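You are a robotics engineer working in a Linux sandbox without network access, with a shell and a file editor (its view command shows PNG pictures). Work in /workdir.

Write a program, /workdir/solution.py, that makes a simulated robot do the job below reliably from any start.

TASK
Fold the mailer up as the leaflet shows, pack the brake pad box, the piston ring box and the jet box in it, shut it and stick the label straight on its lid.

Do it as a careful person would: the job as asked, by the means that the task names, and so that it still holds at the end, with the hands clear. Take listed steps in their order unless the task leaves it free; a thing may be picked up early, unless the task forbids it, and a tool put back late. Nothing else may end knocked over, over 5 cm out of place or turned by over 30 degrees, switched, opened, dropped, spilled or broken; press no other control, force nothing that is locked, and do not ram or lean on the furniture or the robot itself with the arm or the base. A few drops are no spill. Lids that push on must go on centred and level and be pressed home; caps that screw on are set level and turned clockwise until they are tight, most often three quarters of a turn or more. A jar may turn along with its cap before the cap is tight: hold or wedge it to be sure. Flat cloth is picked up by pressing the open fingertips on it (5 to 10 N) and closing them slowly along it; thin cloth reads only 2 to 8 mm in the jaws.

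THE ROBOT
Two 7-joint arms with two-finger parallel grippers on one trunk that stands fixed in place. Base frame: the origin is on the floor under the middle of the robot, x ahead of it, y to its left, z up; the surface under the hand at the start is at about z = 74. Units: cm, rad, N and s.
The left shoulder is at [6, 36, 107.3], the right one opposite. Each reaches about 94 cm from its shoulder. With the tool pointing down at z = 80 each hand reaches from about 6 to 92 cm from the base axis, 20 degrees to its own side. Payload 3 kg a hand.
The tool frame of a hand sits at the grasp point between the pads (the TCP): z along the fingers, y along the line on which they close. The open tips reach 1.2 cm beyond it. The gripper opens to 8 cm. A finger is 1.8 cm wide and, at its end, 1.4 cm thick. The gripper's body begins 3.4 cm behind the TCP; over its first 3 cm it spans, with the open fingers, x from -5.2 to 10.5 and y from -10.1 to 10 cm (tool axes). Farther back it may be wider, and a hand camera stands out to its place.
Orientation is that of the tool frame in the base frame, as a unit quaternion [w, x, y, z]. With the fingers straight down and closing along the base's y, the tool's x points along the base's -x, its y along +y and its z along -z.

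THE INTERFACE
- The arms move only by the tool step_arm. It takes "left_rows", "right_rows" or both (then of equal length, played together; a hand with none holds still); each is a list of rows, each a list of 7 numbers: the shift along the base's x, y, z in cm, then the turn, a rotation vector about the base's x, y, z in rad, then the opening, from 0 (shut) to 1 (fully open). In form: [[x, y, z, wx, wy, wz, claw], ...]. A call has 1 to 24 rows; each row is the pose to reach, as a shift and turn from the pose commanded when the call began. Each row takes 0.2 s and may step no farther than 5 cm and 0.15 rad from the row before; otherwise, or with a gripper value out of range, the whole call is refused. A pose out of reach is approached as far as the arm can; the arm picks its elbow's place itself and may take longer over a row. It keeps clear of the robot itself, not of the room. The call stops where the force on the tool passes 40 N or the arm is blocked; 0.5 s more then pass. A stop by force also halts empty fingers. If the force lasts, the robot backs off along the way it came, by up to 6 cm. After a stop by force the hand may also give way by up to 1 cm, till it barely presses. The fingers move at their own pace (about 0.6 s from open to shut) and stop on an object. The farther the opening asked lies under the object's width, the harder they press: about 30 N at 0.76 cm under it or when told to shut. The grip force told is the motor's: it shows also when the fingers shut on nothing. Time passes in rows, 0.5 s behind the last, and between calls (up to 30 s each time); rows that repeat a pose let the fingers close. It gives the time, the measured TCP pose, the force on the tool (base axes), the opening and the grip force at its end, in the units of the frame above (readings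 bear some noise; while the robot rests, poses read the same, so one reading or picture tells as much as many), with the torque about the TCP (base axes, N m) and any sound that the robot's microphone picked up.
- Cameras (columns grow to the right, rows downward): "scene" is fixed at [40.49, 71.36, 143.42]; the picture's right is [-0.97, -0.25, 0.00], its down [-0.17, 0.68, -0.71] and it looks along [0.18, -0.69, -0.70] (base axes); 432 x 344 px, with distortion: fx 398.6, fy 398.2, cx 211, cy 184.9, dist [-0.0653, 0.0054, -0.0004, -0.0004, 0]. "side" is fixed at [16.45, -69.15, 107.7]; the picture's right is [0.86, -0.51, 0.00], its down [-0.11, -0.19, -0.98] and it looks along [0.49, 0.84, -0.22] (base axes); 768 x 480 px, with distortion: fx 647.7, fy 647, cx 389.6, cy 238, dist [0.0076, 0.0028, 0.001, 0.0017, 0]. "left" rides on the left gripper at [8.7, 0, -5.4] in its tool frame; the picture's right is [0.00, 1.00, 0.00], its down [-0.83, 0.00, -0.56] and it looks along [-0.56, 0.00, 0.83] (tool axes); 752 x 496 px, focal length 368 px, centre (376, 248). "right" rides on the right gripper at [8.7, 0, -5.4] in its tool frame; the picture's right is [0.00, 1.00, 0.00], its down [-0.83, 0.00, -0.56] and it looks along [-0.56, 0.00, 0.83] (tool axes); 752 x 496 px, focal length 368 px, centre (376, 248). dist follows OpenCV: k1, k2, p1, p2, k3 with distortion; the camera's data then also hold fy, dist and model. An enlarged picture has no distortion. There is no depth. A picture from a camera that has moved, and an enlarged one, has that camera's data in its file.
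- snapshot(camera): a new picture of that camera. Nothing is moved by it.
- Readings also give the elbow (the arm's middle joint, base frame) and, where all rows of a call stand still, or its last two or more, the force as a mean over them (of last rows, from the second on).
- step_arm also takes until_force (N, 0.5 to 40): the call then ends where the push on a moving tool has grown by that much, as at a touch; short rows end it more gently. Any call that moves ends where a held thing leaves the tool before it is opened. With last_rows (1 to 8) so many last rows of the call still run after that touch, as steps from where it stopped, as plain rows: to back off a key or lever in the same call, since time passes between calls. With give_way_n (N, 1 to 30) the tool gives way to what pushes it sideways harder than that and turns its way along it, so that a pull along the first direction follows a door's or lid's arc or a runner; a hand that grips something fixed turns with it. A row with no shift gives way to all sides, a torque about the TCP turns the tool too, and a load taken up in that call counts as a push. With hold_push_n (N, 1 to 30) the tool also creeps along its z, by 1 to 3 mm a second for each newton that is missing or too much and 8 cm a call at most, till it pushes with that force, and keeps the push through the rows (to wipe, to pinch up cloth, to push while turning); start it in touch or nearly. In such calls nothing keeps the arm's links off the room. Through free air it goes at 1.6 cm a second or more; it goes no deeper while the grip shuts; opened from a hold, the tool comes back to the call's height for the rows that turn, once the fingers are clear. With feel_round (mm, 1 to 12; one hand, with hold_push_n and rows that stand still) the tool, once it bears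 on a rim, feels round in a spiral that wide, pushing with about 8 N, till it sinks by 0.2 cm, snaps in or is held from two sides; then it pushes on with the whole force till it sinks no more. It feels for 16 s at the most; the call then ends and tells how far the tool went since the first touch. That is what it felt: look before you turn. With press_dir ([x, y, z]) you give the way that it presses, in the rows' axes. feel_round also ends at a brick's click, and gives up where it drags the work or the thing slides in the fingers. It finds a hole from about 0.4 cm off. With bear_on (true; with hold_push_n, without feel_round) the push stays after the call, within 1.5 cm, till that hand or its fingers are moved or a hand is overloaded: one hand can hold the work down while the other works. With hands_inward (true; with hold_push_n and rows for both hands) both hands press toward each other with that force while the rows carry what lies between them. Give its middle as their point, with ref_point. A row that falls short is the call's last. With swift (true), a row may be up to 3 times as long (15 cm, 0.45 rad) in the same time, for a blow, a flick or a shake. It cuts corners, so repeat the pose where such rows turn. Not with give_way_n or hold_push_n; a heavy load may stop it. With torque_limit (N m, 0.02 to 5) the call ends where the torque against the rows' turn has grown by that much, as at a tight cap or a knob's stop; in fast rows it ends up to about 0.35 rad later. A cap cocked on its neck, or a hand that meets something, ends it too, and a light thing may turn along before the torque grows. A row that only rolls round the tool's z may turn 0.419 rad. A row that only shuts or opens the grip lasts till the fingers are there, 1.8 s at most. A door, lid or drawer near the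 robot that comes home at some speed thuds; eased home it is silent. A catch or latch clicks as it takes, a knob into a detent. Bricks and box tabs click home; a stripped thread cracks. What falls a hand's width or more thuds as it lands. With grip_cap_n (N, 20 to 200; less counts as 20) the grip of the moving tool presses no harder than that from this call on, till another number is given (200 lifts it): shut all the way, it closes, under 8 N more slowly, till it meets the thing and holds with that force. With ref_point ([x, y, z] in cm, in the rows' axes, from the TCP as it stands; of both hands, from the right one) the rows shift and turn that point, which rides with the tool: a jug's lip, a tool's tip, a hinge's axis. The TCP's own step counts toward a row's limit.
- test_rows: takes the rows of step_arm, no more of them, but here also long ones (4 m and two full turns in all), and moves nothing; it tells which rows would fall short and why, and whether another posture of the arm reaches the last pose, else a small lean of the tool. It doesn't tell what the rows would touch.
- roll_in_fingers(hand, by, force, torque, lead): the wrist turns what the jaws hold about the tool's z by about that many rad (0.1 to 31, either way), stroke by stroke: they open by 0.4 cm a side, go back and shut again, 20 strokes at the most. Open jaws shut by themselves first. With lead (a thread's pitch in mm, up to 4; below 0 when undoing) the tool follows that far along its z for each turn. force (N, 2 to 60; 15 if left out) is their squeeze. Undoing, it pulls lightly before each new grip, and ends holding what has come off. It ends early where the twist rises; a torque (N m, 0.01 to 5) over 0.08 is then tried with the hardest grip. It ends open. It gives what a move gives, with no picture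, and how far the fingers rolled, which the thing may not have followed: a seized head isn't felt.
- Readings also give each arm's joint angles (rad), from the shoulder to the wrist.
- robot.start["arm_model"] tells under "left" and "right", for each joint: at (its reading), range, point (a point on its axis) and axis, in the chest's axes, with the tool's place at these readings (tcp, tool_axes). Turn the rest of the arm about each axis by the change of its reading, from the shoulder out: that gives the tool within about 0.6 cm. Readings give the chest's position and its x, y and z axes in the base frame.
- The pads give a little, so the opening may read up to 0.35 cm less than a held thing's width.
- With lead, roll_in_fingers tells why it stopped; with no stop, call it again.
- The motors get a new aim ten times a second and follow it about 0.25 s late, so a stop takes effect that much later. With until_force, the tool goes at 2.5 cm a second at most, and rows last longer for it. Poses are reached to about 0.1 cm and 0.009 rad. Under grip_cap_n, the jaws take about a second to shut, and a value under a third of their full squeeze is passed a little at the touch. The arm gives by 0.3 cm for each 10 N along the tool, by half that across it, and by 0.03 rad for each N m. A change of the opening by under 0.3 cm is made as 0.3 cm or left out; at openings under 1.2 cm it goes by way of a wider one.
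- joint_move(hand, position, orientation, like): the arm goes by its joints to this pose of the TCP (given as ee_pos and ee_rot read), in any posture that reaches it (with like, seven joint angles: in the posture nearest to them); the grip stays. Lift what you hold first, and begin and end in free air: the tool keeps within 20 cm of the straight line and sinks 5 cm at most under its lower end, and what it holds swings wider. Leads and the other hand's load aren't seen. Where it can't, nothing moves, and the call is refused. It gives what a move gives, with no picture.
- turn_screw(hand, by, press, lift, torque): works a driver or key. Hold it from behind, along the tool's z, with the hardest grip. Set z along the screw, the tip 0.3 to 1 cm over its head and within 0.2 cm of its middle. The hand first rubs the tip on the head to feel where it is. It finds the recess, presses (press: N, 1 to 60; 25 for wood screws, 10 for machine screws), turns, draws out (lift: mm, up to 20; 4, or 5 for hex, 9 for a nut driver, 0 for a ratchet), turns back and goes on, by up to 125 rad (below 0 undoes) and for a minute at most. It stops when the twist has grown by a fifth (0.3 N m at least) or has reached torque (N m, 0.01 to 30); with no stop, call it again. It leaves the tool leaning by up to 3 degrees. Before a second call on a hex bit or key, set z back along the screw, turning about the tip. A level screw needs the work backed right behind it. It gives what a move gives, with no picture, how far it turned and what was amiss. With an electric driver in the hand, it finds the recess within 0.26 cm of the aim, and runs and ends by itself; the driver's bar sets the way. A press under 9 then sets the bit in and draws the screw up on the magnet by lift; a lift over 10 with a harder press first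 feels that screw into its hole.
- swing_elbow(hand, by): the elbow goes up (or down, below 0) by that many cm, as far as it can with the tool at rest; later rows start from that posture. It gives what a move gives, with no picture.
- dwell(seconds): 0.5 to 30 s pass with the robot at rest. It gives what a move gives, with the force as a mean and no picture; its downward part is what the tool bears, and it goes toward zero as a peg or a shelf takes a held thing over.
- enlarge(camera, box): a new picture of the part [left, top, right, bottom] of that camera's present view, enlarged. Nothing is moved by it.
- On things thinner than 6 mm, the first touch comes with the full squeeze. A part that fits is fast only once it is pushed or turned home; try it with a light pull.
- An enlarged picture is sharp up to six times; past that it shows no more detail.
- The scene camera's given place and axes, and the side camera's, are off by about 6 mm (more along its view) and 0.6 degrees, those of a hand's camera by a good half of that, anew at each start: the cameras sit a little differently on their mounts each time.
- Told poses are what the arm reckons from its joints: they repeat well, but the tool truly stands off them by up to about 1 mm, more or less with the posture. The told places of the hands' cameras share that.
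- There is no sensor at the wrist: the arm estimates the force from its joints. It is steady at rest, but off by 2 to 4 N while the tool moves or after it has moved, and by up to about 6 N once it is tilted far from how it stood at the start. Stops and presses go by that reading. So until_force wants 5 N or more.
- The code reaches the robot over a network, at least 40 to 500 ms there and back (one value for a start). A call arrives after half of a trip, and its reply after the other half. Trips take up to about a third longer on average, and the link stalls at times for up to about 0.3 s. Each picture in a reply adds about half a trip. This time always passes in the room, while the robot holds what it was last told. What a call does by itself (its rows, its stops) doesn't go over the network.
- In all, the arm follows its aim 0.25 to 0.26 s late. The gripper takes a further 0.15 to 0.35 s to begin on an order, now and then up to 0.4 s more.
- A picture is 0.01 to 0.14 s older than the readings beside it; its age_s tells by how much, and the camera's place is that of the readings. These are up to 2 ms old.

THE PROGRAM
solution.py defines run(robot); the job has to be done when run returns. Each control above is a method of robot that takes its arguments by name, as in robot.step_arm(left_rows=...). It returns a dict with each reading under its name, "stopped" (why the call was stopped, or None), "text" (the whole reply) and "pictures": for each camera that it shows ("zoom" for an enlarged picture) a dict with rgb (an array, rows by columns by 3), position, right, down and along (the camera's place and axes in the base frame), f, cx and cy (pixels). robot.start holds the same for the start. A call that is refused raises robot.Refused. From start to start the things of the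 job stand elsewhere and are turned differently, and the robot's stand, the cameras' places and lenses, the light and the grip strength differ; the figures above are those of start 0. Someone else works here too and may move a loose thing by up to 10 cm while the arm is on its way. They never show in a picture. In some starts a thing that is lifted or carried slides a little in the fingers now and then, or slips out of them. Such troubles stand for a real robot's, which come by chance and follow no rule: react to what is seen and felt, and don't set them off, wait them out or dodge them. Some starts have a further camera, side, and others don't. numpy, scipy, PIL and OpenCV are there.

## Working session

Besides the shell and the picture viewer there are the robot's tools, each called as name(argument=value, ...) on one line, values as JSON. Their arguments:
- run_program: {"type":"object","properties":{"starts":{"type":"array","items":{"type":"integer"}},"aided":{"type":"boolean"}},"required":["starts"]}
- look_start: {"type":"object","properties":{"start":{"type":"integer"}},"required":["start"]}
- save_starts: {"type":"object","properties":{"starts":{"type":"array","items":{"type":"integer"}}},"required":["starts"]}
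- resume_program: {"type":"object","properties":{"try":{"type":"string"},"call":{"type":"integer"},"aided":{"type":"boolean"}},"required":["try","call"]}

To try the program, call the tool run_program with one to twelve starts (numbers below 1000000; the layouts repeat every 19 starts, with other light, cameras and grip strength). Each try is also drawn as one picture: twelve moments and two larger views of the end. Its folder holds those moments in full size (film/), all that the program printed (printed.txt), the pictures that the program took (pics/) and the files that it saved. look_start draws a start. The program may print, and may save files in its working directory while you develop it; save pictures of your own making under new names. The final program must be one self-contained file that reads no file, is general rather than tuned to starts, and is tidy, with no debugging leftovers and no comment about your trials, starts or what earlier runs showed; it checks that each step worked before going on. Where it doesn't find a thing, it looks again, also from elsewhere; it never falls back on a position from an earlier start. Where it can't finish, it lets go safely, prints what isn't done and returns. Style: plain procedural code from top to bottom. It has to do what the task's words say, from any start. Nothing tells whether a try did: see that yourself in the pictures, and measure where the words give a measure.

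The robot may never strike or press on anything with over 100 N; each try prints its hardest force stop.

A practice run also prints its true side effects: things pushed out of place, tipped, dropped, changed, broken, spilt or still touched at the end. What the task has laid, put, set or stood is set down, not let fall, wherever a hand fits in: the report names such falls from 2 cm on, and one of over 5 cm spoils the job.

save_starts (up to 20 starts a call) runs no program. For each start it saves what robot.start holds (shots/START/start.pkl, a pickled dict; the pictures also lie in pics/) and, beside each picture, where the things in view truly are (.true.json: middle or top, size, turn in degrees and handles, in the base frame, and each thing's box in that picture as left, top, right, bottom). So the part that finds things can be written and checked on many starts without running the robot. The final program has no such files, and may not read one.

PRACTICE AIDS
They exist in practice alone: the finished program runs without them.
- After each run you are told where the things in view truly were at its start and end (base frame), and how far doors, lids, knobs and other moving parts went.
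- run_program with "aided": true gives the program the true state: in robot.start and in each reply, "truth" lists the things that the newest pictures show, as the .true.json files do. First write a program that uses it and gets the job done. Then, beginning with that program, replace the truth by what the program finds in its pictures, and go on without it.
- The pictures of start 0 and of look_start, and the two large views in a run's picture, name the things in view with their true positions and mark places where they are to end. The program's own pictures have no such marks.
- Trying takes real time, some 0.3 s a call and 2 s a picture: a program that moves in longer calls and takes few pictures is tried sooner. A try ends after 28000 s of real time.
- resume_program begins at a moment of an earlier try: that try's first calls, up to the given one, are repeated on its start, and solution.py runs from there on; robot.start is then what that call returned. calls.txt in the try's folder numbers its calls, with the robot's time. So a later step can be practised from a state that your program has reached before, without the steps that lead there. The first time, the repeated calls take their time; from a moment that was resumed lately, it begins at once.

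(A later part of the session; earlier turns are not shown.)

```bash
cd /workdir && cat src/d_fold.py
```

```text
# ---------------------------------------------------------------- finding the blank

TABLE = 74.0
job = {}


def survey():
    """Look over the table from three pairs of places, find the blank and calibrate the cameras on it."""
    for ahead, aside in ((0, 0), (-8, 0), (6, 8), (6, -8)):
        views = []
        for place, fingers, camera in (((48, 21, 44), (sin(12), 0, -cos(12)), (-1, 0, 0)),
                                       ((44, 17, 32), -Z, Y), ((55, 19, 34), -Z, (1, 0.4, 0))):
            go({hand: (tool(vec(*place) * (1, hand, 1) + (ahead, aside, TABLE), vec(*fingers), vec(*camera) * (1, hand, 1)), 8)
                for hand in (LEFT, RIGHT)})
            views += [look(LEFT), look(RIGHT)]
        frame, _ = search_outline(views[2:], BLANK_OUTLINE, TABLE, ((0, 110), (-60, 60)), 0.4, range(-44, 45, 2))
        job["box"], share = calibrate(views, frame)
        job["edge"], contrast = find_table_edge(views, job["box"])
        note("survey", pic=False, share=share, contrast=contrast, edge=job["edge"][0, 3])
        go({hand: tool((44, 24 * hand, TABLE + 30), -Z, hand * Y) for hand in (LEFT, RIGHT)})
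        if share > 0.55:
            return
    raise Failed("the blank was not found")


def locate_label():
    """Find the label on its feeder from high up, and make sure of it from close above."""
    level, edge = TABLE + FEEDER_TOP, job["edge"][0, 3]
    for x, y in ((20, -26), (20, -40), (8, -30), (30, -18)):
        go({RIGHT: (tool((edge + x, job["box"][1, 3] + y, TABLE + 40), -Z, -X), 8)})
        frame, _ = find_label(look(RIGHT), level, ((edge + 8, edge + 48), (-62, job["box"][1, 3])))
        go({RIGHT: frame @ tool((-4, 0, 18), -Z, -X)})
        job["label"], share = find_label(look(RIGHT), level, [(middle - 14, middle + 14) for middle in frame[:2, 3]])
        note("label", pic=False, xy=job["label"][:2, 3], yaw=yaw_of(job["label"]), share=share)
        if share > 0.75:
            return
    raise Failed("the label was not found")


def folding_place():
    """Where to fold: at the table's edge, and so far left that the right hand has room in front of the feeder."""
    feeder = np.vstack([filled(job["label"], (-1.85, -6, 0), (9.95, 6, 0)), filled(job["label"], (-4.25, -3, 0), (0, 3, 0))])
    for left in np.arange(0, 8.6, 0.5):
        place = job["edge"] @ shift(HALF_DEPTH + 1.2, apply(inverse(job["edge"]), job["box"][:3, 3])[1] + left, 0)
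        x, y, _ = apply(inverse(place), feeder).T
        if np.hypot((x - 16.7).clip(0), (np.abs(y + 19) - 8).clip(0)).min() > 1.8:
            break
    job["aside"] = left
    return place


def in_box(frame):
    return job["box"] @ frame


def leave(hand, way):
    """Draw a hand off what it pressed on, and take up its measured place again."""
    go({hand: shift(*way) @ aim[hand]})
    aim[hand] = measured(hand)


def press_down(hand, target, depth):
    """Come down on a place until the fingers touch, then go on by depth."""
    go({hand: shift(0, 0, 0.9) @ target})
    aim[hand] = measured(hand)
    if move({hand: shift(0, 0, -0.6) @ target}, step=0.15, until_force=5):
        raise Failed("the fingers touched nothing")
    go({hand: shift(0, 0, -depth) @ aim[hand]})


def pinch(hand, layers, what):
    """Shut a hand on so many layers of card."""
    set_jaws(hand, 0, grip_cap_n=200)
    note("pinch " + what)
    if not -0.2 < opening(hand) - layers * CARD < 0.4:
        raise Failed(f"the fingers missed {what}")


def overhang(point):
    return -apply(inverse(job["edge"]) @ job["box"], point)[0]


def view_pose(hand):
    return in_box(tool((0, 17 * hand, 27), -Z, hand * Y))


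def refind_blank(hand):
    """Look at the flat blank again and take up its true place; how far that is from where it was thought to lie."""
    before, view = job["box"], look(hand)
    job["box"], share = fit_flat([view], before, BLANK_OUTLINE)
    if share < 0.5:
        window = [(middle - 48, middle + 48) for middle in before[:2, 3]]
        frame, _ = search_outline([view], BLANK_OUTLINE, TABLE, window, 0.4, range(-44, 45, 2))
        job["box"], share = max((job["box"], share), fit_flat([view], frame, BLANK_OUTLINE), key=lambda fit: fit[1])
    note("blank", pic=False, share=share)
    return np.linalg.norm(job["box"][:3, 3] - before[:3, 3])


def drag_to_edge():
    """Pull the blank forward until its front wall stands out over the table's edge; the hand stays on it."""
    first = job["first"] = LEFT if yaw_of(inverse(job["edge"]) @ job["box"]) > 0 else RIGHT
    pin = -first
    spot = tool((0.8, 12.0 * pin, CARD + 1.4), (-sin(28), 0, -cos(28)), -X)
    go({pin: shift(0, 0, 22) @ in_box(spot), first: view_pose(first)})
    for _ in range(3):
        go({pin: shift(0, 0, 3) @ in_box(spot), first: view_pose(first)})
        if refind_blank(first) < 0.8:
            break
    press_down(pin, in_box(spot), 0.55)
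    for _ in range(8):
        refind_blank(first)
        missing = 2.8 - overhang((-13.2, 7.5 * first, 0))
        if missing < 0.3:
            return
        way = -min(missing, 4) * job["edge"][:3, 0]
        go({pin: shift(*(1.2 * way)) @ aim[pin]}, step=0.6)
        job["box"] = shift(*(0.9 * way)) @ job["box"]
    raise Failed("the blank did not slide to the table's edge")


def front_grip(hand, depth=3.0, gap=0.0, tilt=0.0):
    """The hand on the flat front wall, in the blank's frame; tilt lifts it off that plane about the wall's edge."""
    edge = vec(-13.2, 7.2 * hand, CARD / 2)
    grip = turn(Z, -10 * hand, edge) @ tool(edge + (depth - TIP) * X + gap * Z, X, hand * Y)
    return turn(Y, tilt, edge) @ grip


def take_front_wall():
    hand = job["first"]

    def fork(angle, depth, width):
        frame = panel_pose("front", {"front": angle}) @ front_grip(hand, depth, width / 2 - CARD / 2, 60 - angle)
        return in_box(frame), width

    under = fork(0, 1.9, 8)[0]
    before = shift(*(-1.8 * job["box"][:3, 0])) @ under
    go({hand: [shift(0, 0, 16) @ before, shift(0, 0, 4) @ before]})
    go({hand: [before, shift(0, 0, -0.3) @ under]}, step=1.0)
    go({hand: [fork(a, 1.9 + max(0, a - 25) / 20, 8) for a in range(0, 46, 5)]}, step=1.0)
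    go({hand: [fork(45, 2.9, w) for w in (7, 6, 5, 4, 3, 2, 2)] + [fork(a, 3.0, 2) for a in (50, 55, 60)]}, step=1.0)
    go({hand: [(in_box(panel_pose("front", {"front": 60}) @ front_grip(hand)), 1.3)] * 2})
    pinch(hand, 1, "the front wall")
    go({hand: [in_box(panel_pose("front", {"front": a}) @ front_grip(hand)) for a in range(65, 91, 5)]})


def flipped(hand, angle, lean):
    """The hand on the front wall while the base stands on the back crease at this angle."""
    hinge = vec(HALF_DEPTH, 0, CARD / 2 + 0.15 * min(1, angle / 30))
    return in_box(turn(Y, angle, hinge) @ panel_pose("front", {"front": lean - angle}) @ front_grip(hand))


def crease_back_wall():
    hand = job["first"]
    pin = -hand
    leave(pin, (2, 0, 9))
    go({pin: (in_box(tool((6, 22 * pin, 22), -Z, -X)), 0)})
    inside = max(4.0, 37 - job["edge"][0, 3]) - HALF_DEPTH
    local = inverse(job["edge"]) @ job["box"]
    pulled = job["box"] @ shift((inside - local[0, 3]) / local[0, 0], 0, 0)
    go({hand: flipped(hand, 10, 90)})
    for job["box"] in (pulled, pulled @ turn(Z, -yaw_of(local))):
        go({hand: flipped(hand, 10, 90)}, step=1.5, spin=0.06)
    spot = in_box(tool((28.3, 5.5 * pin, CARD + TIP + 0.2), (-sin(15), 0, -cos(15)), -X))
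    go({pin: [in_box(tool((22, 13 * pin, 14), -Z, -X)), shift(0, 0, 4) @ spot]})
    press_down(pin, spot, 0.55)
    go({hand: [flipped(hand, a, 90 + a / 14) for a in range(16, 137, 8)]})
    note("flipped")
    wait(20)
    go({hand: [flipped(hand, a, 90 + a / 14) for a in range(130, 79, -10)]})
    leave(pin, (0, 0, 2))
    go({pin: [in_box(tool((25, 12 * pin, 8), -Z, -X)), in_box(tool((10, 32 * pin, 25), -Z, -X))]})
    go({hand: [flipped(hand, a, 90 + a / 14) for a in range(72, 7, -8)]})
    job["box"] = folding_place()
    go({hand: [flipped(hand, 8, 90), flipped(hand, 0, 90)]}, step=1.5)
    go({hand: [in_box(panel_pose("front", {"front": a}) @ front_grip(hand)) for a in (80, 70, 60, 52)]})
    set_jaws(hand, 3)
    go({hand: aim[hand] @ shift(0, 0, -6)})
    go({h: (view_pose(h), 8) for h in (LEFT, RIGHT)})
    job["box"], share = fit_flat([look(LEFT), look(RIGHT)], job["box"], side_outline(LEFT, RIGHT))
    note("down", share=share, aside=job["aside"])


def pin_side_wall(hand):
    spot = in_box(tool((0.7, 19.6 * hand, CARD + TIP), -Z, hand * Y))
    go({hand: [(shift(0, 0, 14) @ spot, 7), shift(0, 0, 3) @ spot]})
    press_down(hand, spot, 0.85)


def front_push(hand, angle):
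    """The hand, shut, behind the front wall at this angle."""
    tip = apply(panel_pose("front", {"front": angle}), (-HALF_DEPTH - 5.3, -2 * hand, 0))
    return in_box(tool(tip, (sin(30), 0, -cos(30)), hand * Y) @ shift(0, -hand * FINGER, -TIP))


def set_front_wall(hand):
    before = shift(*(-3 * job["box"][:3, 0])) @ front_push(hand, 32)
    go({hand: [(shift(0, 0, 14) @ before, 0), before]})
    go({hand: [front_push(hand, a) for a in range(32, 141, 6)]}, step=1.0)
    go({hand: [front_push(hand, a) for a in range(142, 159, 2)]}, step=0.3, slack=2.5)
    wait(28)
    go({hand: [front_push(hand, a) for a in range(155, 69, -5)]}, step=0.8)
    leave(hand, (0, 0, 6))
    note("set", pic=False)


def ear_fork(hand, angle):
    """The hand astride the front ear from above, with the ear at this angle."""
    crease = vec(-HALF_DEPTH - 0.2, EAR_Y * hand, 0)
    return in_box(turn(Z, -hand * angle, crease) @ tool(crease + (0, 4.0 * hand, 3.3 + TIP), -Z, -hand * Y))


def front_ear_way(hand):
    """Poses and jaw widths that lead one finger round the front ear's crease while the other backs the wall."""
    way = []
    for angle in range(30, 161, 10):
        x = -HALF_DEPTH + 3.8 * sin(angle) - 0.15 * cos(angle) - 2.0 * np.clip((100 - angle) / 50, 0, 1)
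        y = EAR_Y + 3.8 * cos(angle) + 0.15 * sin(angle) + 0.9
        backing = -HALF_DEPTH - 0.15 - 1.3 * np.clip((150 - angle) / 30, 0, 1)
        width = max(3.0 if angle < 130 else 1.3, x - backing)
        way.append((tool((x - width / 2, y * hand, 3.3 + TIP), -Z, hand * Y), width))
    return way + [(tool((-HALF_DEPTH + 0.15, 6.8 * hand, 3.3 + TIP), -Z, hand * Y), 1.3)]


def fold_front_ear(hand):
    astride = shift(*(-0.9 * job["box"][:3, 0])) @ ear_fork(hand, 0)
    go({hand: [(shift(0, 0, 9) @ astride, 5), astride]})
    go({hand: [(ear_fork(hand, 0), 1.0)] * 3})
    go({hand: [ear_fork(hand, a) for a in range(10, 141, 10)]})
    wait(3)
    go({hand: [ear_fork(hand, a) for a in range(130, 79, -10)]})
    go({hand: shift(0, 0, 5.5) @ aim[hand]})
    way = [(in_box(p), width) for p, width in front_ear_way(hand)]
    go({hand: [(shift(0, 0, 5.5) @ way[0][0], way[0][1]), way[0]]})
    go({hand: way[:8]}, step=0.6)
    go({hand: way[8:]}, step=0.3)
    pinch(hand, 2, "a front ear")
    wait(2)
    go({hand: way[-1:-10:-1]}, step=0.4)
    go({hand: shift(*(2 * hand * job["box"][:3, 1])) @ aim[hand]})
    leave(hand, (0, 0, 9))
    note("ear set")


def from_side(hand, x, y, pitch=24):
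    """A hand that comes in from its side as low as it can, with the middle between its fingertips over this place."""
    height = CARD + 0.45 + 5.17 * cos(pitch) - 5.7 * sin(pitch)
    return tool((x, y * hand, height), (0, -hand * cos(pitch), -sin(pitch)), Z) @ shift(0, 0, -TIP)


def back_ear_way(hand):
    way = [(from_side(hand, x, y, 36), width) for x, y, width in ((6.3, 16.4, 7), (6.3, 14.2, 7), (4.3, 14.2, 7), (4.0, 14.2, 6))]
    for angle in range(0, 126, 5):
        width = max(0.0, 5.2 - angle / 14)
        x = HALF_DEPTH - 4.2 * sin(angle) + 0.15 * cos(angle) - FINGER * np.clip((angle - 75) / 40, 0, 1)
        y = EAR_Y + 4.2 * cos(angle) + 0.15 * sin(angle) + 0.5
        way.append((from_side(hand, x - width / 2, y, np.interp(angle, (45, 100), (36, 24))), width))
    return way


def back_hold(hand):
    return from_side(hand, HALF_DEPTH - 0.15, 7.4)


def back_squeeze_way(hand):
    wide, middle = 5.5, 6.6
    astride = from_side(hand, middle, 7.4)
    return [(in_box(from_side(hand, middle, 15.5)), wide), (in_box(astride), wide)] + [
        (in_box(between(astride, back_hold(hand), k / 8)), wide + (1.3 - wide) * k / 8) for k in range(1, 9)]


def fold_back_ear(hand):
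    way = [(in_box(p), width) for p, width in back_ear_way(hand)]
    above = shift(*(4 * hand * job["box"][:3, 1] + 14 * Z)) @ way[0][0]
    go({hand: [(in_box(tool((-2, 24 * hand, 18), -Z, hand * Y)), 7), above, shift(0, 0, 3) @ way[0][0]]})
    go({hand: way[:2]}, step=1.0)
    go({hand: way[2:]}, step=0.6)
    wait(3)
    way = back_squeeze_way(hand)
    go({hand: [in_box(from_side(hand, 2, 11)), in_box(from_side(hand, 2, 15.5))] + way[:1] * 3}, step=1.0)
    go({hand: way[1:]}, step=0.6)
    pinch(hand, 2, "a back ear")


def release_back_wall(hand):
    way = back_squeeze_way(hand)[::-1]
    go({hand: way}, step=0.8)
    go({hand: shift(*(4 * hand * job["box"][:3, 1] + 14 * Z)) @ aim[hand]})
    aim[hand] = measured(hand)
    note("released")


def fold_ears():
    pin_side_wall(LEFT)
    set_front_wall(RIGHT)
    fold_front_ear(RIGHT)
    fold_back_ear(RIGHT)
    release_back_wall(RIGHT)
    go({RIGHT: in_box(tool((-2, -24, 18), -Z, -Y))})
    pin_side_wall(RIGHT)
    leave(LEFT, (0, 0, 14))
    fold_front_ear(LEFT)
    fold_back_ear(LEFT)
    leave(RIGHT, (0, 0, 14))


def side_point(hand, outer, roll, along, inner):
    """A point on the outside of a side wall, measured from its top, with the outer wall and the roll at these angles."""
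    first = np.interp(roll, (0, 100, 180), (0, 68, 90))
    folds = {("outer", hand): outer, ("top", hand): first, ("inner", hand): roll - first}
    if inner:
        return apply(panel_pose(("inner", hand), folds), (0, (17.61 + along) * hand, 0))
    return apply(panel_pose(("outer", hand), folds), (0, (16.92 - along) * hand, 0))


def leaning(hand, lean, tip, width, inner=False):
    """A hand that leans out to its side with its jaws across the side wall.

    tip is the end of the outer finger's pad, or with inner the far edge of the inner fingertip.
    """
    across = width / 2 + FINGER if inner else -width / 2
    return in_box(tool(tip - 0.3 * X, (0, -hand * sin(lean), -cos(lean)), -X) @ shift(0, hand * across, -TIP)), width


def raise_side_wall(hand):
    """Tip the box with the other hand, get a finger under the side wall, stand it up and begin the roll."""
    go({hand: (view_pose(hand), 8)})
    job["box"], share = fit_flat([look(hand)], job["box"], side_outline(hand))
    note("fit", pic=False, share=share)
    level = aim[-hand]
    tipped = in_box(turn(X, 6 * hand, vec(0, -14.7 * hand, 0))) @ inverse(job["box"]) @ level
    under = leaning(hand, 45, vec(0, 22.9 * hand, 1.7), 8)[0]
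    outside = shift(*(2.5 * hand * job["box"][:3, 1])) @ under
    go({hand: [shift(0, 0, 14) @ outside, shift(0, 0, 3) @ outside]})
    go({-hand: tipped}, spin=0.03)
    go({hand: [outside, under]}, step=0.8)
    way = []
    for outer in range(12, 91, 6):
        sunk = np.interp(outer, (12, 40, 90), (2.0, 2.8, 3.3))
        edge = side_point(hand, outer, outer / 9, 6.84, True)
        slant = min(45, 90 - outer * 10 / 9)
        way.append(leaning(hand, 45, edge - sunk * vec(0, hand * sin(slant), cos(slant)), 8))
    go({hand: way[:1], -hand: level}, step=0.5, spin=0.03)
    go({hand: way[1:]}, step=0.8)
    bend = [leaning(hand, 45, side_point(hand, 90, roll, 3.3, True), 8) for roll in range(15, 41, 5)]
    go({hand: bend}, step=0.4)
    wait(8)
    go({hand: bend[::-1] + way[:4:-1]})
    clear = aim[hand] @ shift(0, 0, -5)
    go({hand: [clear] + [(clear @ shift(0, 4 * hand, 0), 0)] * 4})


def roll_pose(hand, roll):
    """The hand with one fingertip on the outer wall and one on the inner."""
    low = side_point(hand, 90, roll, np.interp(roll, (60, 100, 170), (1.2, 2.8, 3.5)), False)
    high = side_point(hand, 90, roll, np.interp(roll, (60, 100, 170), (2.2, 3.0, 3.5)), True)
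    span = high - low
    return leaning(hand, np.degrees(np.arctan2(span[2], -hand * span[1])), low, np.linalg.norm(span))


def roll_side_wall(hand):
    def push(outer, roll, width):
        return leaning(hand, 45, side_point(hand, outer, roll, 3.5, True), width, inner=True)

    go({hand: push(32, 20, 0)})
    go({hand: [push(outer, 20, 0) for outer in range(35, 91, 5)] + [push(90, roll, 0) for roll in (26, 32, 38)]}, step=0.6)
    go({hand: [push(90, 38, width) for width in (1.5, 1.5, 2, 2.5, 3, 3.5, 4, 4.5, 4.5, 4.5)]})
    note("opened", pic=False)
    go({hand: [roll_pose(hand, roll) for roll in range(60, 141, 5)]}, step=0.4, spin=0.05)
    note("140")
    lock_side_wall(hand)


def astride_wall(hand, lean, reach):
    """The hand astride a rolled wall, its inner fingertip this far inside the wall's outer face."""
    off = 2.4 * sin(max(0, -lean))
    return leaning(hand, lean, vec(0.3, (HALF_WIDTH + CARD / 2 + off) * hand, 3.4), reach + off)


def lock_side_wall(hand):
    """Close on the wall with the inner finger rising, so that the tabs ride over the base, and press them home."""
    state["sounds"] = ""
    go({hand: [astride_wall(hand, 5, 3.2), astride_wall(hand, -10, 2.9)]}, step=0.3, spin=0.04)
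    note("-10", pic=False)
    closing = ((-10, 2.4), (-7.7, 1.9), (-5, 1.5), (0, 0.98))
    go({hand: [astride_wall(hand, *stop) for stop in closing for _ in range(3)]}, spin=0.04)
    note("closed", pic=False)
    go({hand: shift(0, 0, -0.95) @ aim[hand]}, step=0.12, slack=2)
    note("pressed")
    go({hand: shift(0, 0, 0.6) @ aim[hand]})


def let_go_of_wall(hand):
    go({hand: [(None, 1.5), (None, 3.5), (None, 3.5)]})
    go({hand: shift(0, 0, 9) @ aim[hand]})
    aim[hand] = measured(hand)
    note("off")


def hold_front_wall(hand):
    grip = in_box(tool((-HALF_DEPTH - 0.1, 7.0 * hand, 5.4), -Z, hand * Y))
    go({hand: [(shift(0, 0, 8) @ grip, 4), grip]})
    go({hand: [(None, 1.3)] * 3})
    pinch(hand, 1, "the front wall")


def let_go_of_front_wall(hand):
    """Slide the mailer back by as much as it was set aside for folding, and let go of it."""
    go({hand: shift(*(-job["aside"] * job["box"][:3, 1])) @ aim[hand]}, step=0.8)
    job["box"] = job["box"] @ shift(0, -job["aside"], 0)
    go({hand: [(None, 1.5), (None, 4), (None, 4)]})
    go({hand: [shift(0, 0, 9) @ aim[hand], park(hand)], -hand: park(-hand)})
```

```bash
cd /workdir && cat src/e_pack.py src/f_shut.py src/g_label.py src/x_exp.py src/z_dev.py
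```

```text
# ---------------------------------------------------------------- packing

# Where each box goes on the mailer's floor, and how far in front of its middle it is gripped.
SLOTS = {"brake pad box": (0.2, 3.6, 0.0), "jet box": (-2.75, -2.75, -0.2), "piston ring box": (2.4, -2.9, 1.9)}


def hand_blocks(width):
    """The hand as blocks in its own frame, each as lows and highs."""
    half = width / 2
    blocks = [((-2.1, -10.1, -5), (2.1, 10.1, -3.4)), ((-3.2, -10.1, -10), (3.2, 10.1, -5)), ((3, -2.2, -9.5), (10.5, 2.2, -3.5)),
              ((-5.2, -1.7, -8.5), (0, 1.7, -4.5)), ((-5, -5, -28), (5, 5, -10))]
    for side in (1, -1):
        blocks += [((-0.9, side * half, -1.2), (0.9, side * (half + FINGER), TIP)),
                   ((-1, side * half, -3.4), (1, side * (half + 2.4), -1.2))]
    return np.sort(np.array(blocks, float), 1)


def clearance(frame, width, points):
    blocks = hand_blocks(width)
    outside = np.abs(apply(inverse(frame), points)[:, None] - blocks.mean(1)) - (blocks[:, 1] - blocks[:, 0]) / 2
    return float((np.linalg.norm(outside.clip(0), axis=2) + outside.max(2).clip(None, 0)).min())


def filled(frame, low, high, spacing=0.7):
    axes = [np.linspace(a, b, int((b - a) / spacing) + 2) for a, b in zip(low, high)]
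    return apply(frame, np.stack(np.meshgrid(*axes), -1).reshape(-1, 3))


def leaflet_points(view):
    """Points in the leaflet, which shows as a large pale patch at the back and leans away from its foot."""
    level, cell = job["box"][2, 3], 0.5
    xs, ys = job["edge"][0, 3] + np.arange(30, 62, cell), np.arange(-20, 60, cell)
    redder, greener, brighter = colours(view, wood_colour(view))
    pale, seen = plan_view({**view, "pale": np.float32((redder + greener < -0.2) & (brighter > 0.6))}, "pale", shift(0, 0, level), xs, ys)
    count, parts, sizes, _ = cv2.connectedComponentsWithStats(np.uint8(seen & (pale > 0.5)))
    wide = [k for k in range(1, count) if sizes[k, cv2.CC_STAT_WIDTH] * cell > 14]
    rows, columns = np.nonzero(np.isin(parts, wide))
    feet = [(xs[rows[columns == column].min()], ys[column]) for column in np.unique(columns)]
    points = [(x + 0.25 * height + back, y, level + height) for x, y in feet for height in range(1, 30, 2) for back in (0, 2, 4)]
    return np.array(points).reshape(-1, 3)


def obstacles(name, boxes, leaflet):
    points = [leaflet, filled(job["box"], (-6.3, -10, 0), (6.3, 10, RIM), 1.2), filled(job["box"], (5.5, -14.9, 7), (8.5, 14.9, 26), 1.2)]
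    return np.vstack(points + [filled(frame, *corners(CARTONS[other])[[0, 6]]) for other, frame in boxes.items() if other != name])


def carton_grip(name, frame):
    """The hand on a box, so high that the box hangs well below the fingertips."""
    return frame @ tool((-SLOTS[name][2], 0, CARTONS[name][2] - 0.85 + TIP), -Z, -X)


def open_for(name):
    return CARTONS[name][1] + 1.2


def best_grip(name, boxes, leaflet):
    """Of the ways round in which a box fits its slot, the one that leaves the hand most room."""
    points, choices = obstacles(name, boxes, leaflet), []
    for angle in range(0, 360, 90 if CARTONS[name][0] == CARTONS[name][1] else 180):
        frame = boxes[name] @ turn(Z, angle)
        roll = np.degrees(attitude(carton_grip(name, frame))[2])
        room = min(clearance(shift(0, 0, up) @ carton_grip(name, frame), open_for(name), points) for up in (0, 4, 8))
        if -100 < roll < 160:
            choices.append((min(room, 1.2) - abs(roll) / 900, frame))
    return max(choices, key=lambda choice: choice[0])


def park(hand):
    return in_box(tool((-2, 27 * hand, 24), -Z, hand * Y)), 8


def look_into_mailer(hand):
    """Look at the folded mailer from above, take up its true place and give the picture."""
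    for reach in (3, 11, 11, 11):
        go({hand: in_box(tool((-4, 2 * hand, 30), (-sin(10), 0, -cos(10)), -X))})
        view = look(hand)
        frame, share = find_mailer(view, job["box"], reach)
        if share > 0.6:
            moved = np.linalg.norm(frame[:3, 3] - job["box"][:3, 3])
            job["box"] = frame
            if moved < 2.5:
                return view
    raise Failed("the folded mailer was not found")


def in_mailer(place):
    return bool(np.all(np.abs(apply(inverse(job["box"]), place)[:2]) < (HALF_DEPTH, HALF_WIDTH)))


def find_cartons(names):
    """Look over the table beside the mailer, from several places if need be, for the boxes and the leaflet."""
    level, found, leaflet = job["box"][2, 3], {}, []

    def wanted(place):
        return not in_mailer(place) and 0 < place[0] - job["edge"][0, 3] < 56 and place[1] > job["box"][1, 3] - 15

    for x, y in ((11, 24), (0, 30), (18, 10), (18, 36)):
        go({LEFT: (in_box(tool((x, y, 40), -Z, -X)), 8)})
        view = look(LEFT)
        leaflet.append(leaflet_points(view))
        for name in names:
            fit = None if name in found else find_block(view, name, CARTONS[name], level, wanted)
            if fit and fit[1] < 0.35:
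                found[name] = fit[0]
        if len(found) == len(names):
            break
    return found, np.vstack(leaflet)


def pick_carton(name, boxes, leaflet):
    """Look at a box closely and take it; whether the hand holds it."""
    level = job["box"][2, 3]
    grip = carton_grip(name, best_grip(name, boxes, leaflet)[1])
    go({LEFT: [shift(0, 0, 28) @ grip, shift(0, 0, 12) @ grip]})
    for _ in range(2):
        fit = find_block(look(LEFT), name, CARTONS[name], level, lambda place: np.linalg.norm(place - boxes[name][:3, 3]) < 4)
        if not fit or fit[1] > 0.35:
            go({LEFT: shift(0, 0, 16) @ aim[LEFT]})
            return False
        boxes[name] = fit[0]
        grip = carton_grip(name, best_grip(name, boxes, leaflet)[1])
        go({LEFT: (shift(0, 0, 5) @ grip, 8)})
    note("hover", pic=False, xy=fit[0][:2, 3], yaw=yaw_of(fit[0]), misfit=fit[1])
    go({LEFT: (shift(0, 0, 1.6) @ grip, open_for(name))})
    if move({LEFT: grip}, step=0.4, until_force=8):
        set_jaws(LEFT, 0, grip_cap_n=20)
    for height in (4, 28):
        move({LEFT: shift(0, 0, height) @ grip}, step=height / 7 + 0.5, carrying=True)
    return holds(name)


def holds(name):
    return abs(opening(LEFT) - CARTONS[name][1]) < 0.6


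def place_carton(name):
    """Lower the held box into its slot, leaning so that the hand's body dips between the walls."""
    x, y, _ = SLOTS[name]
    look_into_mailer(LEFT)
    if not holds(name):
        return
    frame = shift(x, y, CARD + 1.15) @ turn(X, 9 * np.sign(y))
    grip = in_box(carton_grip(name, frame))
    back = -1.5 * job["box"][:3, 0]
    go({LEFT: [shift(*(back + 22 * Z)) @ grip, shift(*(back + 9 * Z)) @ grip, shift(0, 0, 7) @ grip]}, step=3)
    move({LEFT: grip}, step=0.5, until_force=8)
    note("lowered")
    set_jaws(LEFT, CARTONS[name][1] + 0.6)
    go({LEFT: [shift(0, 0, 7) @ grip, shift(*(back + 9 * Z)) @ grip]}, step=1.5)


def pack():
    """Put the boxes in one by one, each time the one with most room round it, until all three are seen inside."""
    missing = list(CARTONS)
    for _ in range(8):
        boxes, leaflet = find_cartons(missing)
        if not boxes:
            break
        name = max(boxes, key=lambda name: best_grip(name, boxes, leaflet)[0])
        note("chosen", pic=False, room=best_grip(name, boxes, leaflet)[0], leaf=len(leaflet))
        if pick_carton(name, boxes, leaflet):
            place_carton(name)
        set_jaws(LEFT, jaws[LEFT] or 8)
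        view = look_into_mailer(LEFT)
        missing = [name for name in CARTONS if not find_block(view, name, CARTONS[name], job["box"][2, 3] + CARD, in_mailer)]
        if not missing:
            go({LEFT: park(LEFT)})
            return
    raise Failed("not packed: the " + " and the ".join(missing))


# ---------------------------------------------------------------- shutting

LID_AT = 6.4


def hold_side_wall(hand):
    """Pinch a side wall so near the lid that the back of the hand keeps the lid upright."""
    grip = in_box(tool((0.6, 9.5 * hand, 5.4), -Z, -X))
    over = shift(*(-2 * job["box"][:3, 0])) @ grip
    go({hand: [(shift(0, 0, 16) @ over, 3.5), shift(0, 0, 5) @ over, grip]})
    go({hand: [(None, 1.8)] * 3})
    pinch(hand, 3, "a side wall")


def beside_lid(hand, front, rear, y):
    """A hand that comes in level from its side, with its pads at these places along the mailer."""
    return in_box(tool(((front + rear) / 2, y * hand, 13.6), (0, -hand * cos(8), -sin(8)), Z) @ shift(0, 0, -TIP)), rear - front


def wing_way(hand):
    """One finger leads the wing round its crease while the other stays behind the lid."""
    way = []
    for angle in range(0, 161, 5):
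        radius = np.interp(angle, (60, 130), (4.2, 2.9))
        front = LID_AT - radius * sin(angle) + 0.15 * cos(angle) + FINGER * np.clip((100 - angle) / 25, 0, 1)
        rear = max(front + 1.3, LID_AT + np.interp(angle, (110, 150), (1.4, 0.2)))
        way.append(beside_lid(hand, front, rear, WING_Y + radius * cos(angle) + 0.15 * sin(angle)))
    return way


def fold_wing(hand):
    outside, behind = (beside_lid(hand, 9.0, 10.3, y) for y in (18, 12.9))
    go({hand: [park(hand), (shift(*(4 * hand * job["box"][:3, 1] + 6 * Z)) @ outside[0], 1.3), outside]})
    go({hand: behind}, step=2)
    way = wing_way(hand)
    go({hand: way[:19]}, step=0.5)
    go({hand: way[19:]}, step=0.25)
    go({hand: beside_lid(hand, LID_AT - 0.8, LID_AT + 0.5, 6.0)})
    pinch(hand, 2, "a wing")


def release_wing(hand):
    go({hand: wing_way(hand)[:17:-1]}, step=0.4)
    go({hand: shift(*(5 * hand * job["box"][:3, 1])) @ aim[hand]}, step=1.5)
    go({hand: [shift(*(6 * hand * job["box"][:3, 1] + 8 * Z)) @ aim[hand], park(hand)]})
    note("wing set")


def lid_frame(lid):
    """The lid's frame when it has come this far from upright: x runs to the flap's crease, z out of its inner face."""
    return turn(Y, -lid, vec(HALF_DEPTH + 0.1, 0, 7.26)) @ shift(HALF_DEPTH + 0.15, 0, 7.26) @ turn(Y, -89)


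def over_flap(hand, lid, flap, room=0.0, radius=4.2):
    """The hand across the flap's crease: one fingertip on the flap, the other this far off the lid."""
    across, along = vec(sin(33), 0, cos(33)), vec(-cos(33), 0, sin(33))
    touch = vec(12 + radius * cos(flap) + 0.15 * sin(flap), 2 * hand, radius * sin(flap) - 0.15 * cos(flap))
    pad = touch - across * FINGER * np.clip((65 - flap) / 20, 0, 1)
    width = max(1.3, (pad[2] + 0.15 + room) / cos(33))
    return in_box(lid_frame(lid) @ tool(pad - across * width / 2, along, hand * Y) @ shift(0, 0, -TIP)), width


def fold_flap(hand):
    behind = shift(*(1.5 * job["box"][:3, 0])) @ over_flap(hand, 0, 0)[0]
    go({hand: [(in_box(tool((-1, 18 * hand, 31), -Z, hand * Y)), 1.3), shift(0, 0, 7) @ behind, behind]})
    go({hand: [over_flap(hand, 0, flap, 1.5) for flap in range(0, 91, 5)]}, step=0.4)
    go({hand: [over_flap(hand, 0, flap, room) for flap, room in ((96, 1.5), (102, 1.2), (108, 0.8), (110, 0.4), (110, 0.2), (110, 0.2))]}, step=0.3)
    note("flap 110")


def lower_lid(hand):
    go({hand: [over_flap(hand, lid, 117, -0.2) for lid in range(2, 59, 2)]}, step=0.4)
    note("lid 58")
    go({hand: [over_flap(hand, lid, 117, -0.2) for lid in range(60, 67, 2)]}, step=0.4)
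    note("lid 66")


def on_lid(hand, lid, tilt, width, radius=8.4):
    """The hand with its rear fingertip on the lid and the other out in front of it."""
    tip = apply(lid_frame(lid), (radius, 2 * hand, -CARD / 2))
    return in_box(tool(tip, (sin(tilt), 0, -cos(tilt)), hand * Y) @ shift(0, -hand * width / 2, -TIP)), width


def push_lid_down(hand):
    go({hand: [on_lid(hand, 67, 20, 5.0), on_lid(hand, 69, 10, 5.5), on_lid(hand, 72, 0, 6.2)]}, step=0.4, spin=0.05)
    go({hand: [on_lid(hand, lid, 0, 6.2) for lid in range(74, 87, 2)]}, step=0.3)
    move({hand: shift(0, 0, -1.5) @ aim[hand]}, step=0.1, until_force=12)
    note("lid down", z=aim[hand][2, 3] - TIP - 74)
    wait(3)
    go({hand: shift(0, 0, 6) @ aim[hand]}, step=1)
    wait(1)
    note("lid free")
    go({hand: shift(0, 0, 8) @ aim[hand]})


# ---------------------------------------------------------------- the label

PINCH, PITCH = 1.5, 30


def label_grip(tip, width=0.0, pitch=PITCH):
    """The right hand pointing along the label and a little down, with its lower pad's end at this point."""
    return tool(tip, (cos(pitch), 0, -sin(pitch)), -Y) @ shift(0, -width / 2, -TIP)


def take_label():
    """Get a finger under the label's free end, lift and pinch that end, and peel the label off."""
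    def at(x, z, width):
        return job["label"] @ label_grip(vec(x - LABEL[0] / 2, 0, z), width), width

    go({RIGHT: [at(-4, 12, 4), at(-2, 1.5, 4), at(-1.5, -1.3, 4)]}, step=2)
    go({RIGHT: at(PINCH, -1.3, 4)}, step=0.6)
    go({RIGHT: [at(PINCH, -0.6, 4), at(PINCH + 0.25, 0.9, 4)]}, step=0.3)
    go({RIGHT: [at(PINCH + 0.25, 0.9, width) for width in (3.5, 3, 2.5, 2, 1.5, 1, 0.5, 0, 0, 0)]})
    go({RIGHT: at(PINCH + 1.2, 4.5, 0)}, step=0.3)
    go({RIGHT: at(PINCH + 1.2, 12.0, 0)}, step=1.5)


def label_place():
    return in_box(shift(0.1, -2, 7.15))


def on_label(x, width):
    """The left hand with both fingertips on the label, leaning away from the right hand."""
    return label_place() @ tool((x, 0, 0), (-sin(8), 0, -cos(8)), X) @ shift(0, 0, -TIP), width


def lay_label():
    def at(x, z, width=0):
        return label_place() @ label_grip(vec(x + PINCH - LABEL[0] / 2, 0, z), width), width

    go({RIGHT: [at(1.2, 13), at(1.2, 6)]}, step=2.5)
    go({RIGHT: [at(1.2, 4.0), at(0.6, 2.9), at(0.1, 1.6)]}, step=0.35)
    spot, width = on_label(3.0, 1.5)
    over = [(in_box(tool((10, 14, 22), -Z, X + Y)), width), shift(0, 0, 8) @ spot @ shift(3, 0, 0)]
    go({LEFT: over + [shift(0, 0, 2) @ spot]})
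    press_down(LEFT, spot, 0.35)
    note("label pinned", at=(0, -2, 8), r=10)
    go({RIGHT: [at(0.1, 1.6, width) for width in (0.5, 1, 1.5, 2, 2, 2)]})
    go({RIGHT: at(-1.5, 1.6, 2)}, step=0.15)
    go({RIGHT: at(-4, 1.6, 2)}, step=0.4)
    leave(LEFT, (0, 0, 2))
    go({LEFT: over[::-1]})
    go({RIGHT: [at(-4, 10, 2), park(RIGHT)]})


def press_label():
    """Press the label on all over, from its far end to its near end."""
    for x in (2.9, 0, -2.9):
        for width in (0, 2.8):
            spot = label_place() @ tool((x, 0, TIP + 0.03 * x), -Z, -X)
            go({LEFT: [(shift(0, 0, 2.5 if x < 2 or width else 8) @ spot, width)] * 3})
            press_down(LEFT, spot, 0.35)
            wait(1)
            note("pressed", pic=False)
            leave(LEFT, (0, 0, 2.5))


def check_label():
    go({LEFT: (shift(0, 0, 8) @ aim[LEFT], 8)})
    view = look_into_mailer(LEFT)
    window = [(middle - 14, middle + 14) for middle in job["box"][:2, 3]]
    frame, share = find_label(view, TABLE + 7.2, window)
    local = inverse(job["box"]) @ frame
    note("label on lid", at=(0, -2, 8), r=12, xy=local[:2, 3], yaw=yaw_of(local), share=share)
    go({LEFT: park(LEFT)})


def save_view(v, name):
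    pickle.dump(dict(view=v, mount=dict(mount), box=job["box"], truth=DEV.get("truth")), open(name + ".pkl", "wb"))
    cv2.imwrite(name + ".jpg", v["rgb"][:, :, ::-1].astype(np.uint8))


# ---------------------------------------------------------------- dev only
import pickle, base64, zlib, traceback
np.set_printoptions(precision=1, suppress=True, linewidth=200)
_print = print
def print(*a):
    with open("log.txt", "a") as f: _print(*a, file=f)
    if str(a[0]).startswith(("FAILED", "Not", "DONE")) or DEV.get("loud"): _print(*a)
DEV = {"n": 0, "ims": [], "cams": {}}
ABBR = {"front wall": "F", "back wall": "B", "lid": "lid", "tuck flap": "flap"}
for _s in ("left", "right"):
    for _k, _v in (("front ear", "fe"), ("back ear", "be"), ("outer wall", "o"), ("wall top", "t"), ("inner wall", "i"), ("lid wing", "w")):
        ABBR[_s + " " + _k] = _s[0].upper() + _v


class Counter:
    def __init__(self, robot): self.r = robot; self.Refused = robot.Refused; self.start = robot.start
    def __getattr__(self, name):
        def call(**kw):
            out = getattr(self.r, name)(**kw); DEV["n"] += 1
            if name == "step_arm":
                lines = [l for l in out["text"].split("\n") if l and not l.startswith(("clock", "left_", "right_", "chest", "left joints", "right joints", "truth"))]
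                t = " ".join(lines)
                if (out["stopped"] and "until_force" not in kw) or any(w in t for w in ("short", "sound", "heard", "click", "thud")):
                    print("  #%d" % DEV["n"], (out["stopped"] or "")[:100], t[:260])
            return out
        return call


def note(tag, pic=True, at=(0, 0, 7), r=22, **kw):
    if not DEV.get("notes", True): return
    robot = state["robot"]; name = DEV.get("cam", "side")
    c = DEV["cams"].get(name) or DEV["cams"]["scene"]; name = name if name in DEV["cams"] else "scene"
    p = apply(job["box"], at) - c["position"]; z = p @ c["along"]
    u = vec(c["cx"] + c["f"] * (p @ c["right"]) / z, c["cy"] + c["f"] * (p @ c["down"]) / z); s = r * c["f"] / z
    H, W = c["size"]; b = [max(0, u[0] - s), max(0, u[1] - s * .68), min(W, u[0] + s), min(H, u[1] + s * .68)]
    o = robot.enlarge(camera=name, box=[int(x) for x in b]); tr = o.get("truth", []); DEV["truth"] = {t["name"]: t for t in tr}
    txt = " ".join("%s=%.0f" % (ABBR.get(t["name"][7:], t["name"]), t["now"]) for t in sorted(tr, key=lambda t: t["name"]) if abs(t.get("now", 0)) > 1.5)
    txt = " ".join(w for w in txt.split() if w not in ("Li=98", "Ri=98", "Lo=90", "Ro=90", "Lt=81", "Rt=81", "Lbe=90", "Rbe=90", "Lfe=90", "Rfe=90", "F=90"))
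    m = DEV["truth"].get("mailer")
    if m: txt += " M=%s" % np.array([*apply(inverse(job["box"]), m["centre"]), wrap(m["yaw"] + 90 - yaw_of(job["box"]), 180), m["tilt"]])
    print("[%d] %s: %s | L%s %.2f R%s %.2f" % (DEV["n"], tag, txt, np.round(force(LEFT)).astype(int), opening(LEFT), np.round(force(RIGHT)).astype(int), opening(RIGHT)),
          *["%s=%s" % (k, np.round(v, 2)) for k, v in kw.items()])
    save_ck(str(DEV["n"]))
    if pic:
        im = cv2.resize(np.ascontiguousarray(o["pictures"]["zoom"]["rgb"][:, :, ::-1]), (440, 300), interpolation=cv2.INTER_AREA)
        cv2.putText(im, "%d %s" % (DEV["n"], tag), (4, 16), 0, 0.55, (0, 255, 255), 1, cv2.LINE_AA)
        DEV["ims"].append(im); k = (len(DEV["ims"]) - 1) // 9; I = DEV["ims"][k * 9:]; I = I + [I[0] * 0] * (-len(I) % 3)
        cv2.imwrite("m%d.jpg" % k, np.vstack([np.hstack(I[i:i + 3]) for i in range(0, len(I), 3)]))


def run(robot):
    if RESUME:
        ck = pickle.loads(zlib.decompress(base64.b64decode(RESUME)))
        DEV.update(n=ck["n"], cams=ck["cams"]); begin(Counter(robot))
        job.update(ck["job"]); mount.update(ck["mount"]); aim.update(ck["aim"]); jaws.update(ck["jaws"])
    else:
        for k in ("side", "scene"):
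            p = robot.start["pictures"].get(k)
            if p: DEV["cams"][k] = {**{q: np.array(p[q], float) for q in ("position", "right", "down", "along", "f", "cx", "cy")}, "size": p["rgb"].shape[:2]}
        begin(Counter(robot))
    DEV.update(OPTS)
    for name in STAGES:
        try: eval(name if "(" in name else name + "()")
        except (Failed, robot.Refused) as e:
            print("FAILED in", name, e, [f.lineno for f in traceback.extract_tb(e.__traceback__)][2:]); DEV["notes"] = True; note("failed"); return
        save_ck("".join(ch for ch in name.replace(" ", "2") if ch.isalnum() or ch in "_-"))


    print("DONE", DEV["n"])


def save_ck(name):
    pickle.dump(dict(n=DEV["n"], cams=DEV["cams"], job={k: v for k, v in job.items() if k != "survey"}, mount=mount, aim=aim, jaws=jaws), open("ck_%s.pkl" % name, "wb"))


def arms(tag=""):
    r = state["reply"]
    print(tag, *["%s j%s e%s f%s" % (n[0], np.round(r[n + "_joint angles"], 2).tolist(), np.round(r[n + "_elbow"]).astype(int), np.round(r[n + "_contact_force"]).astype(int)) for n in ("left", "right")])
```

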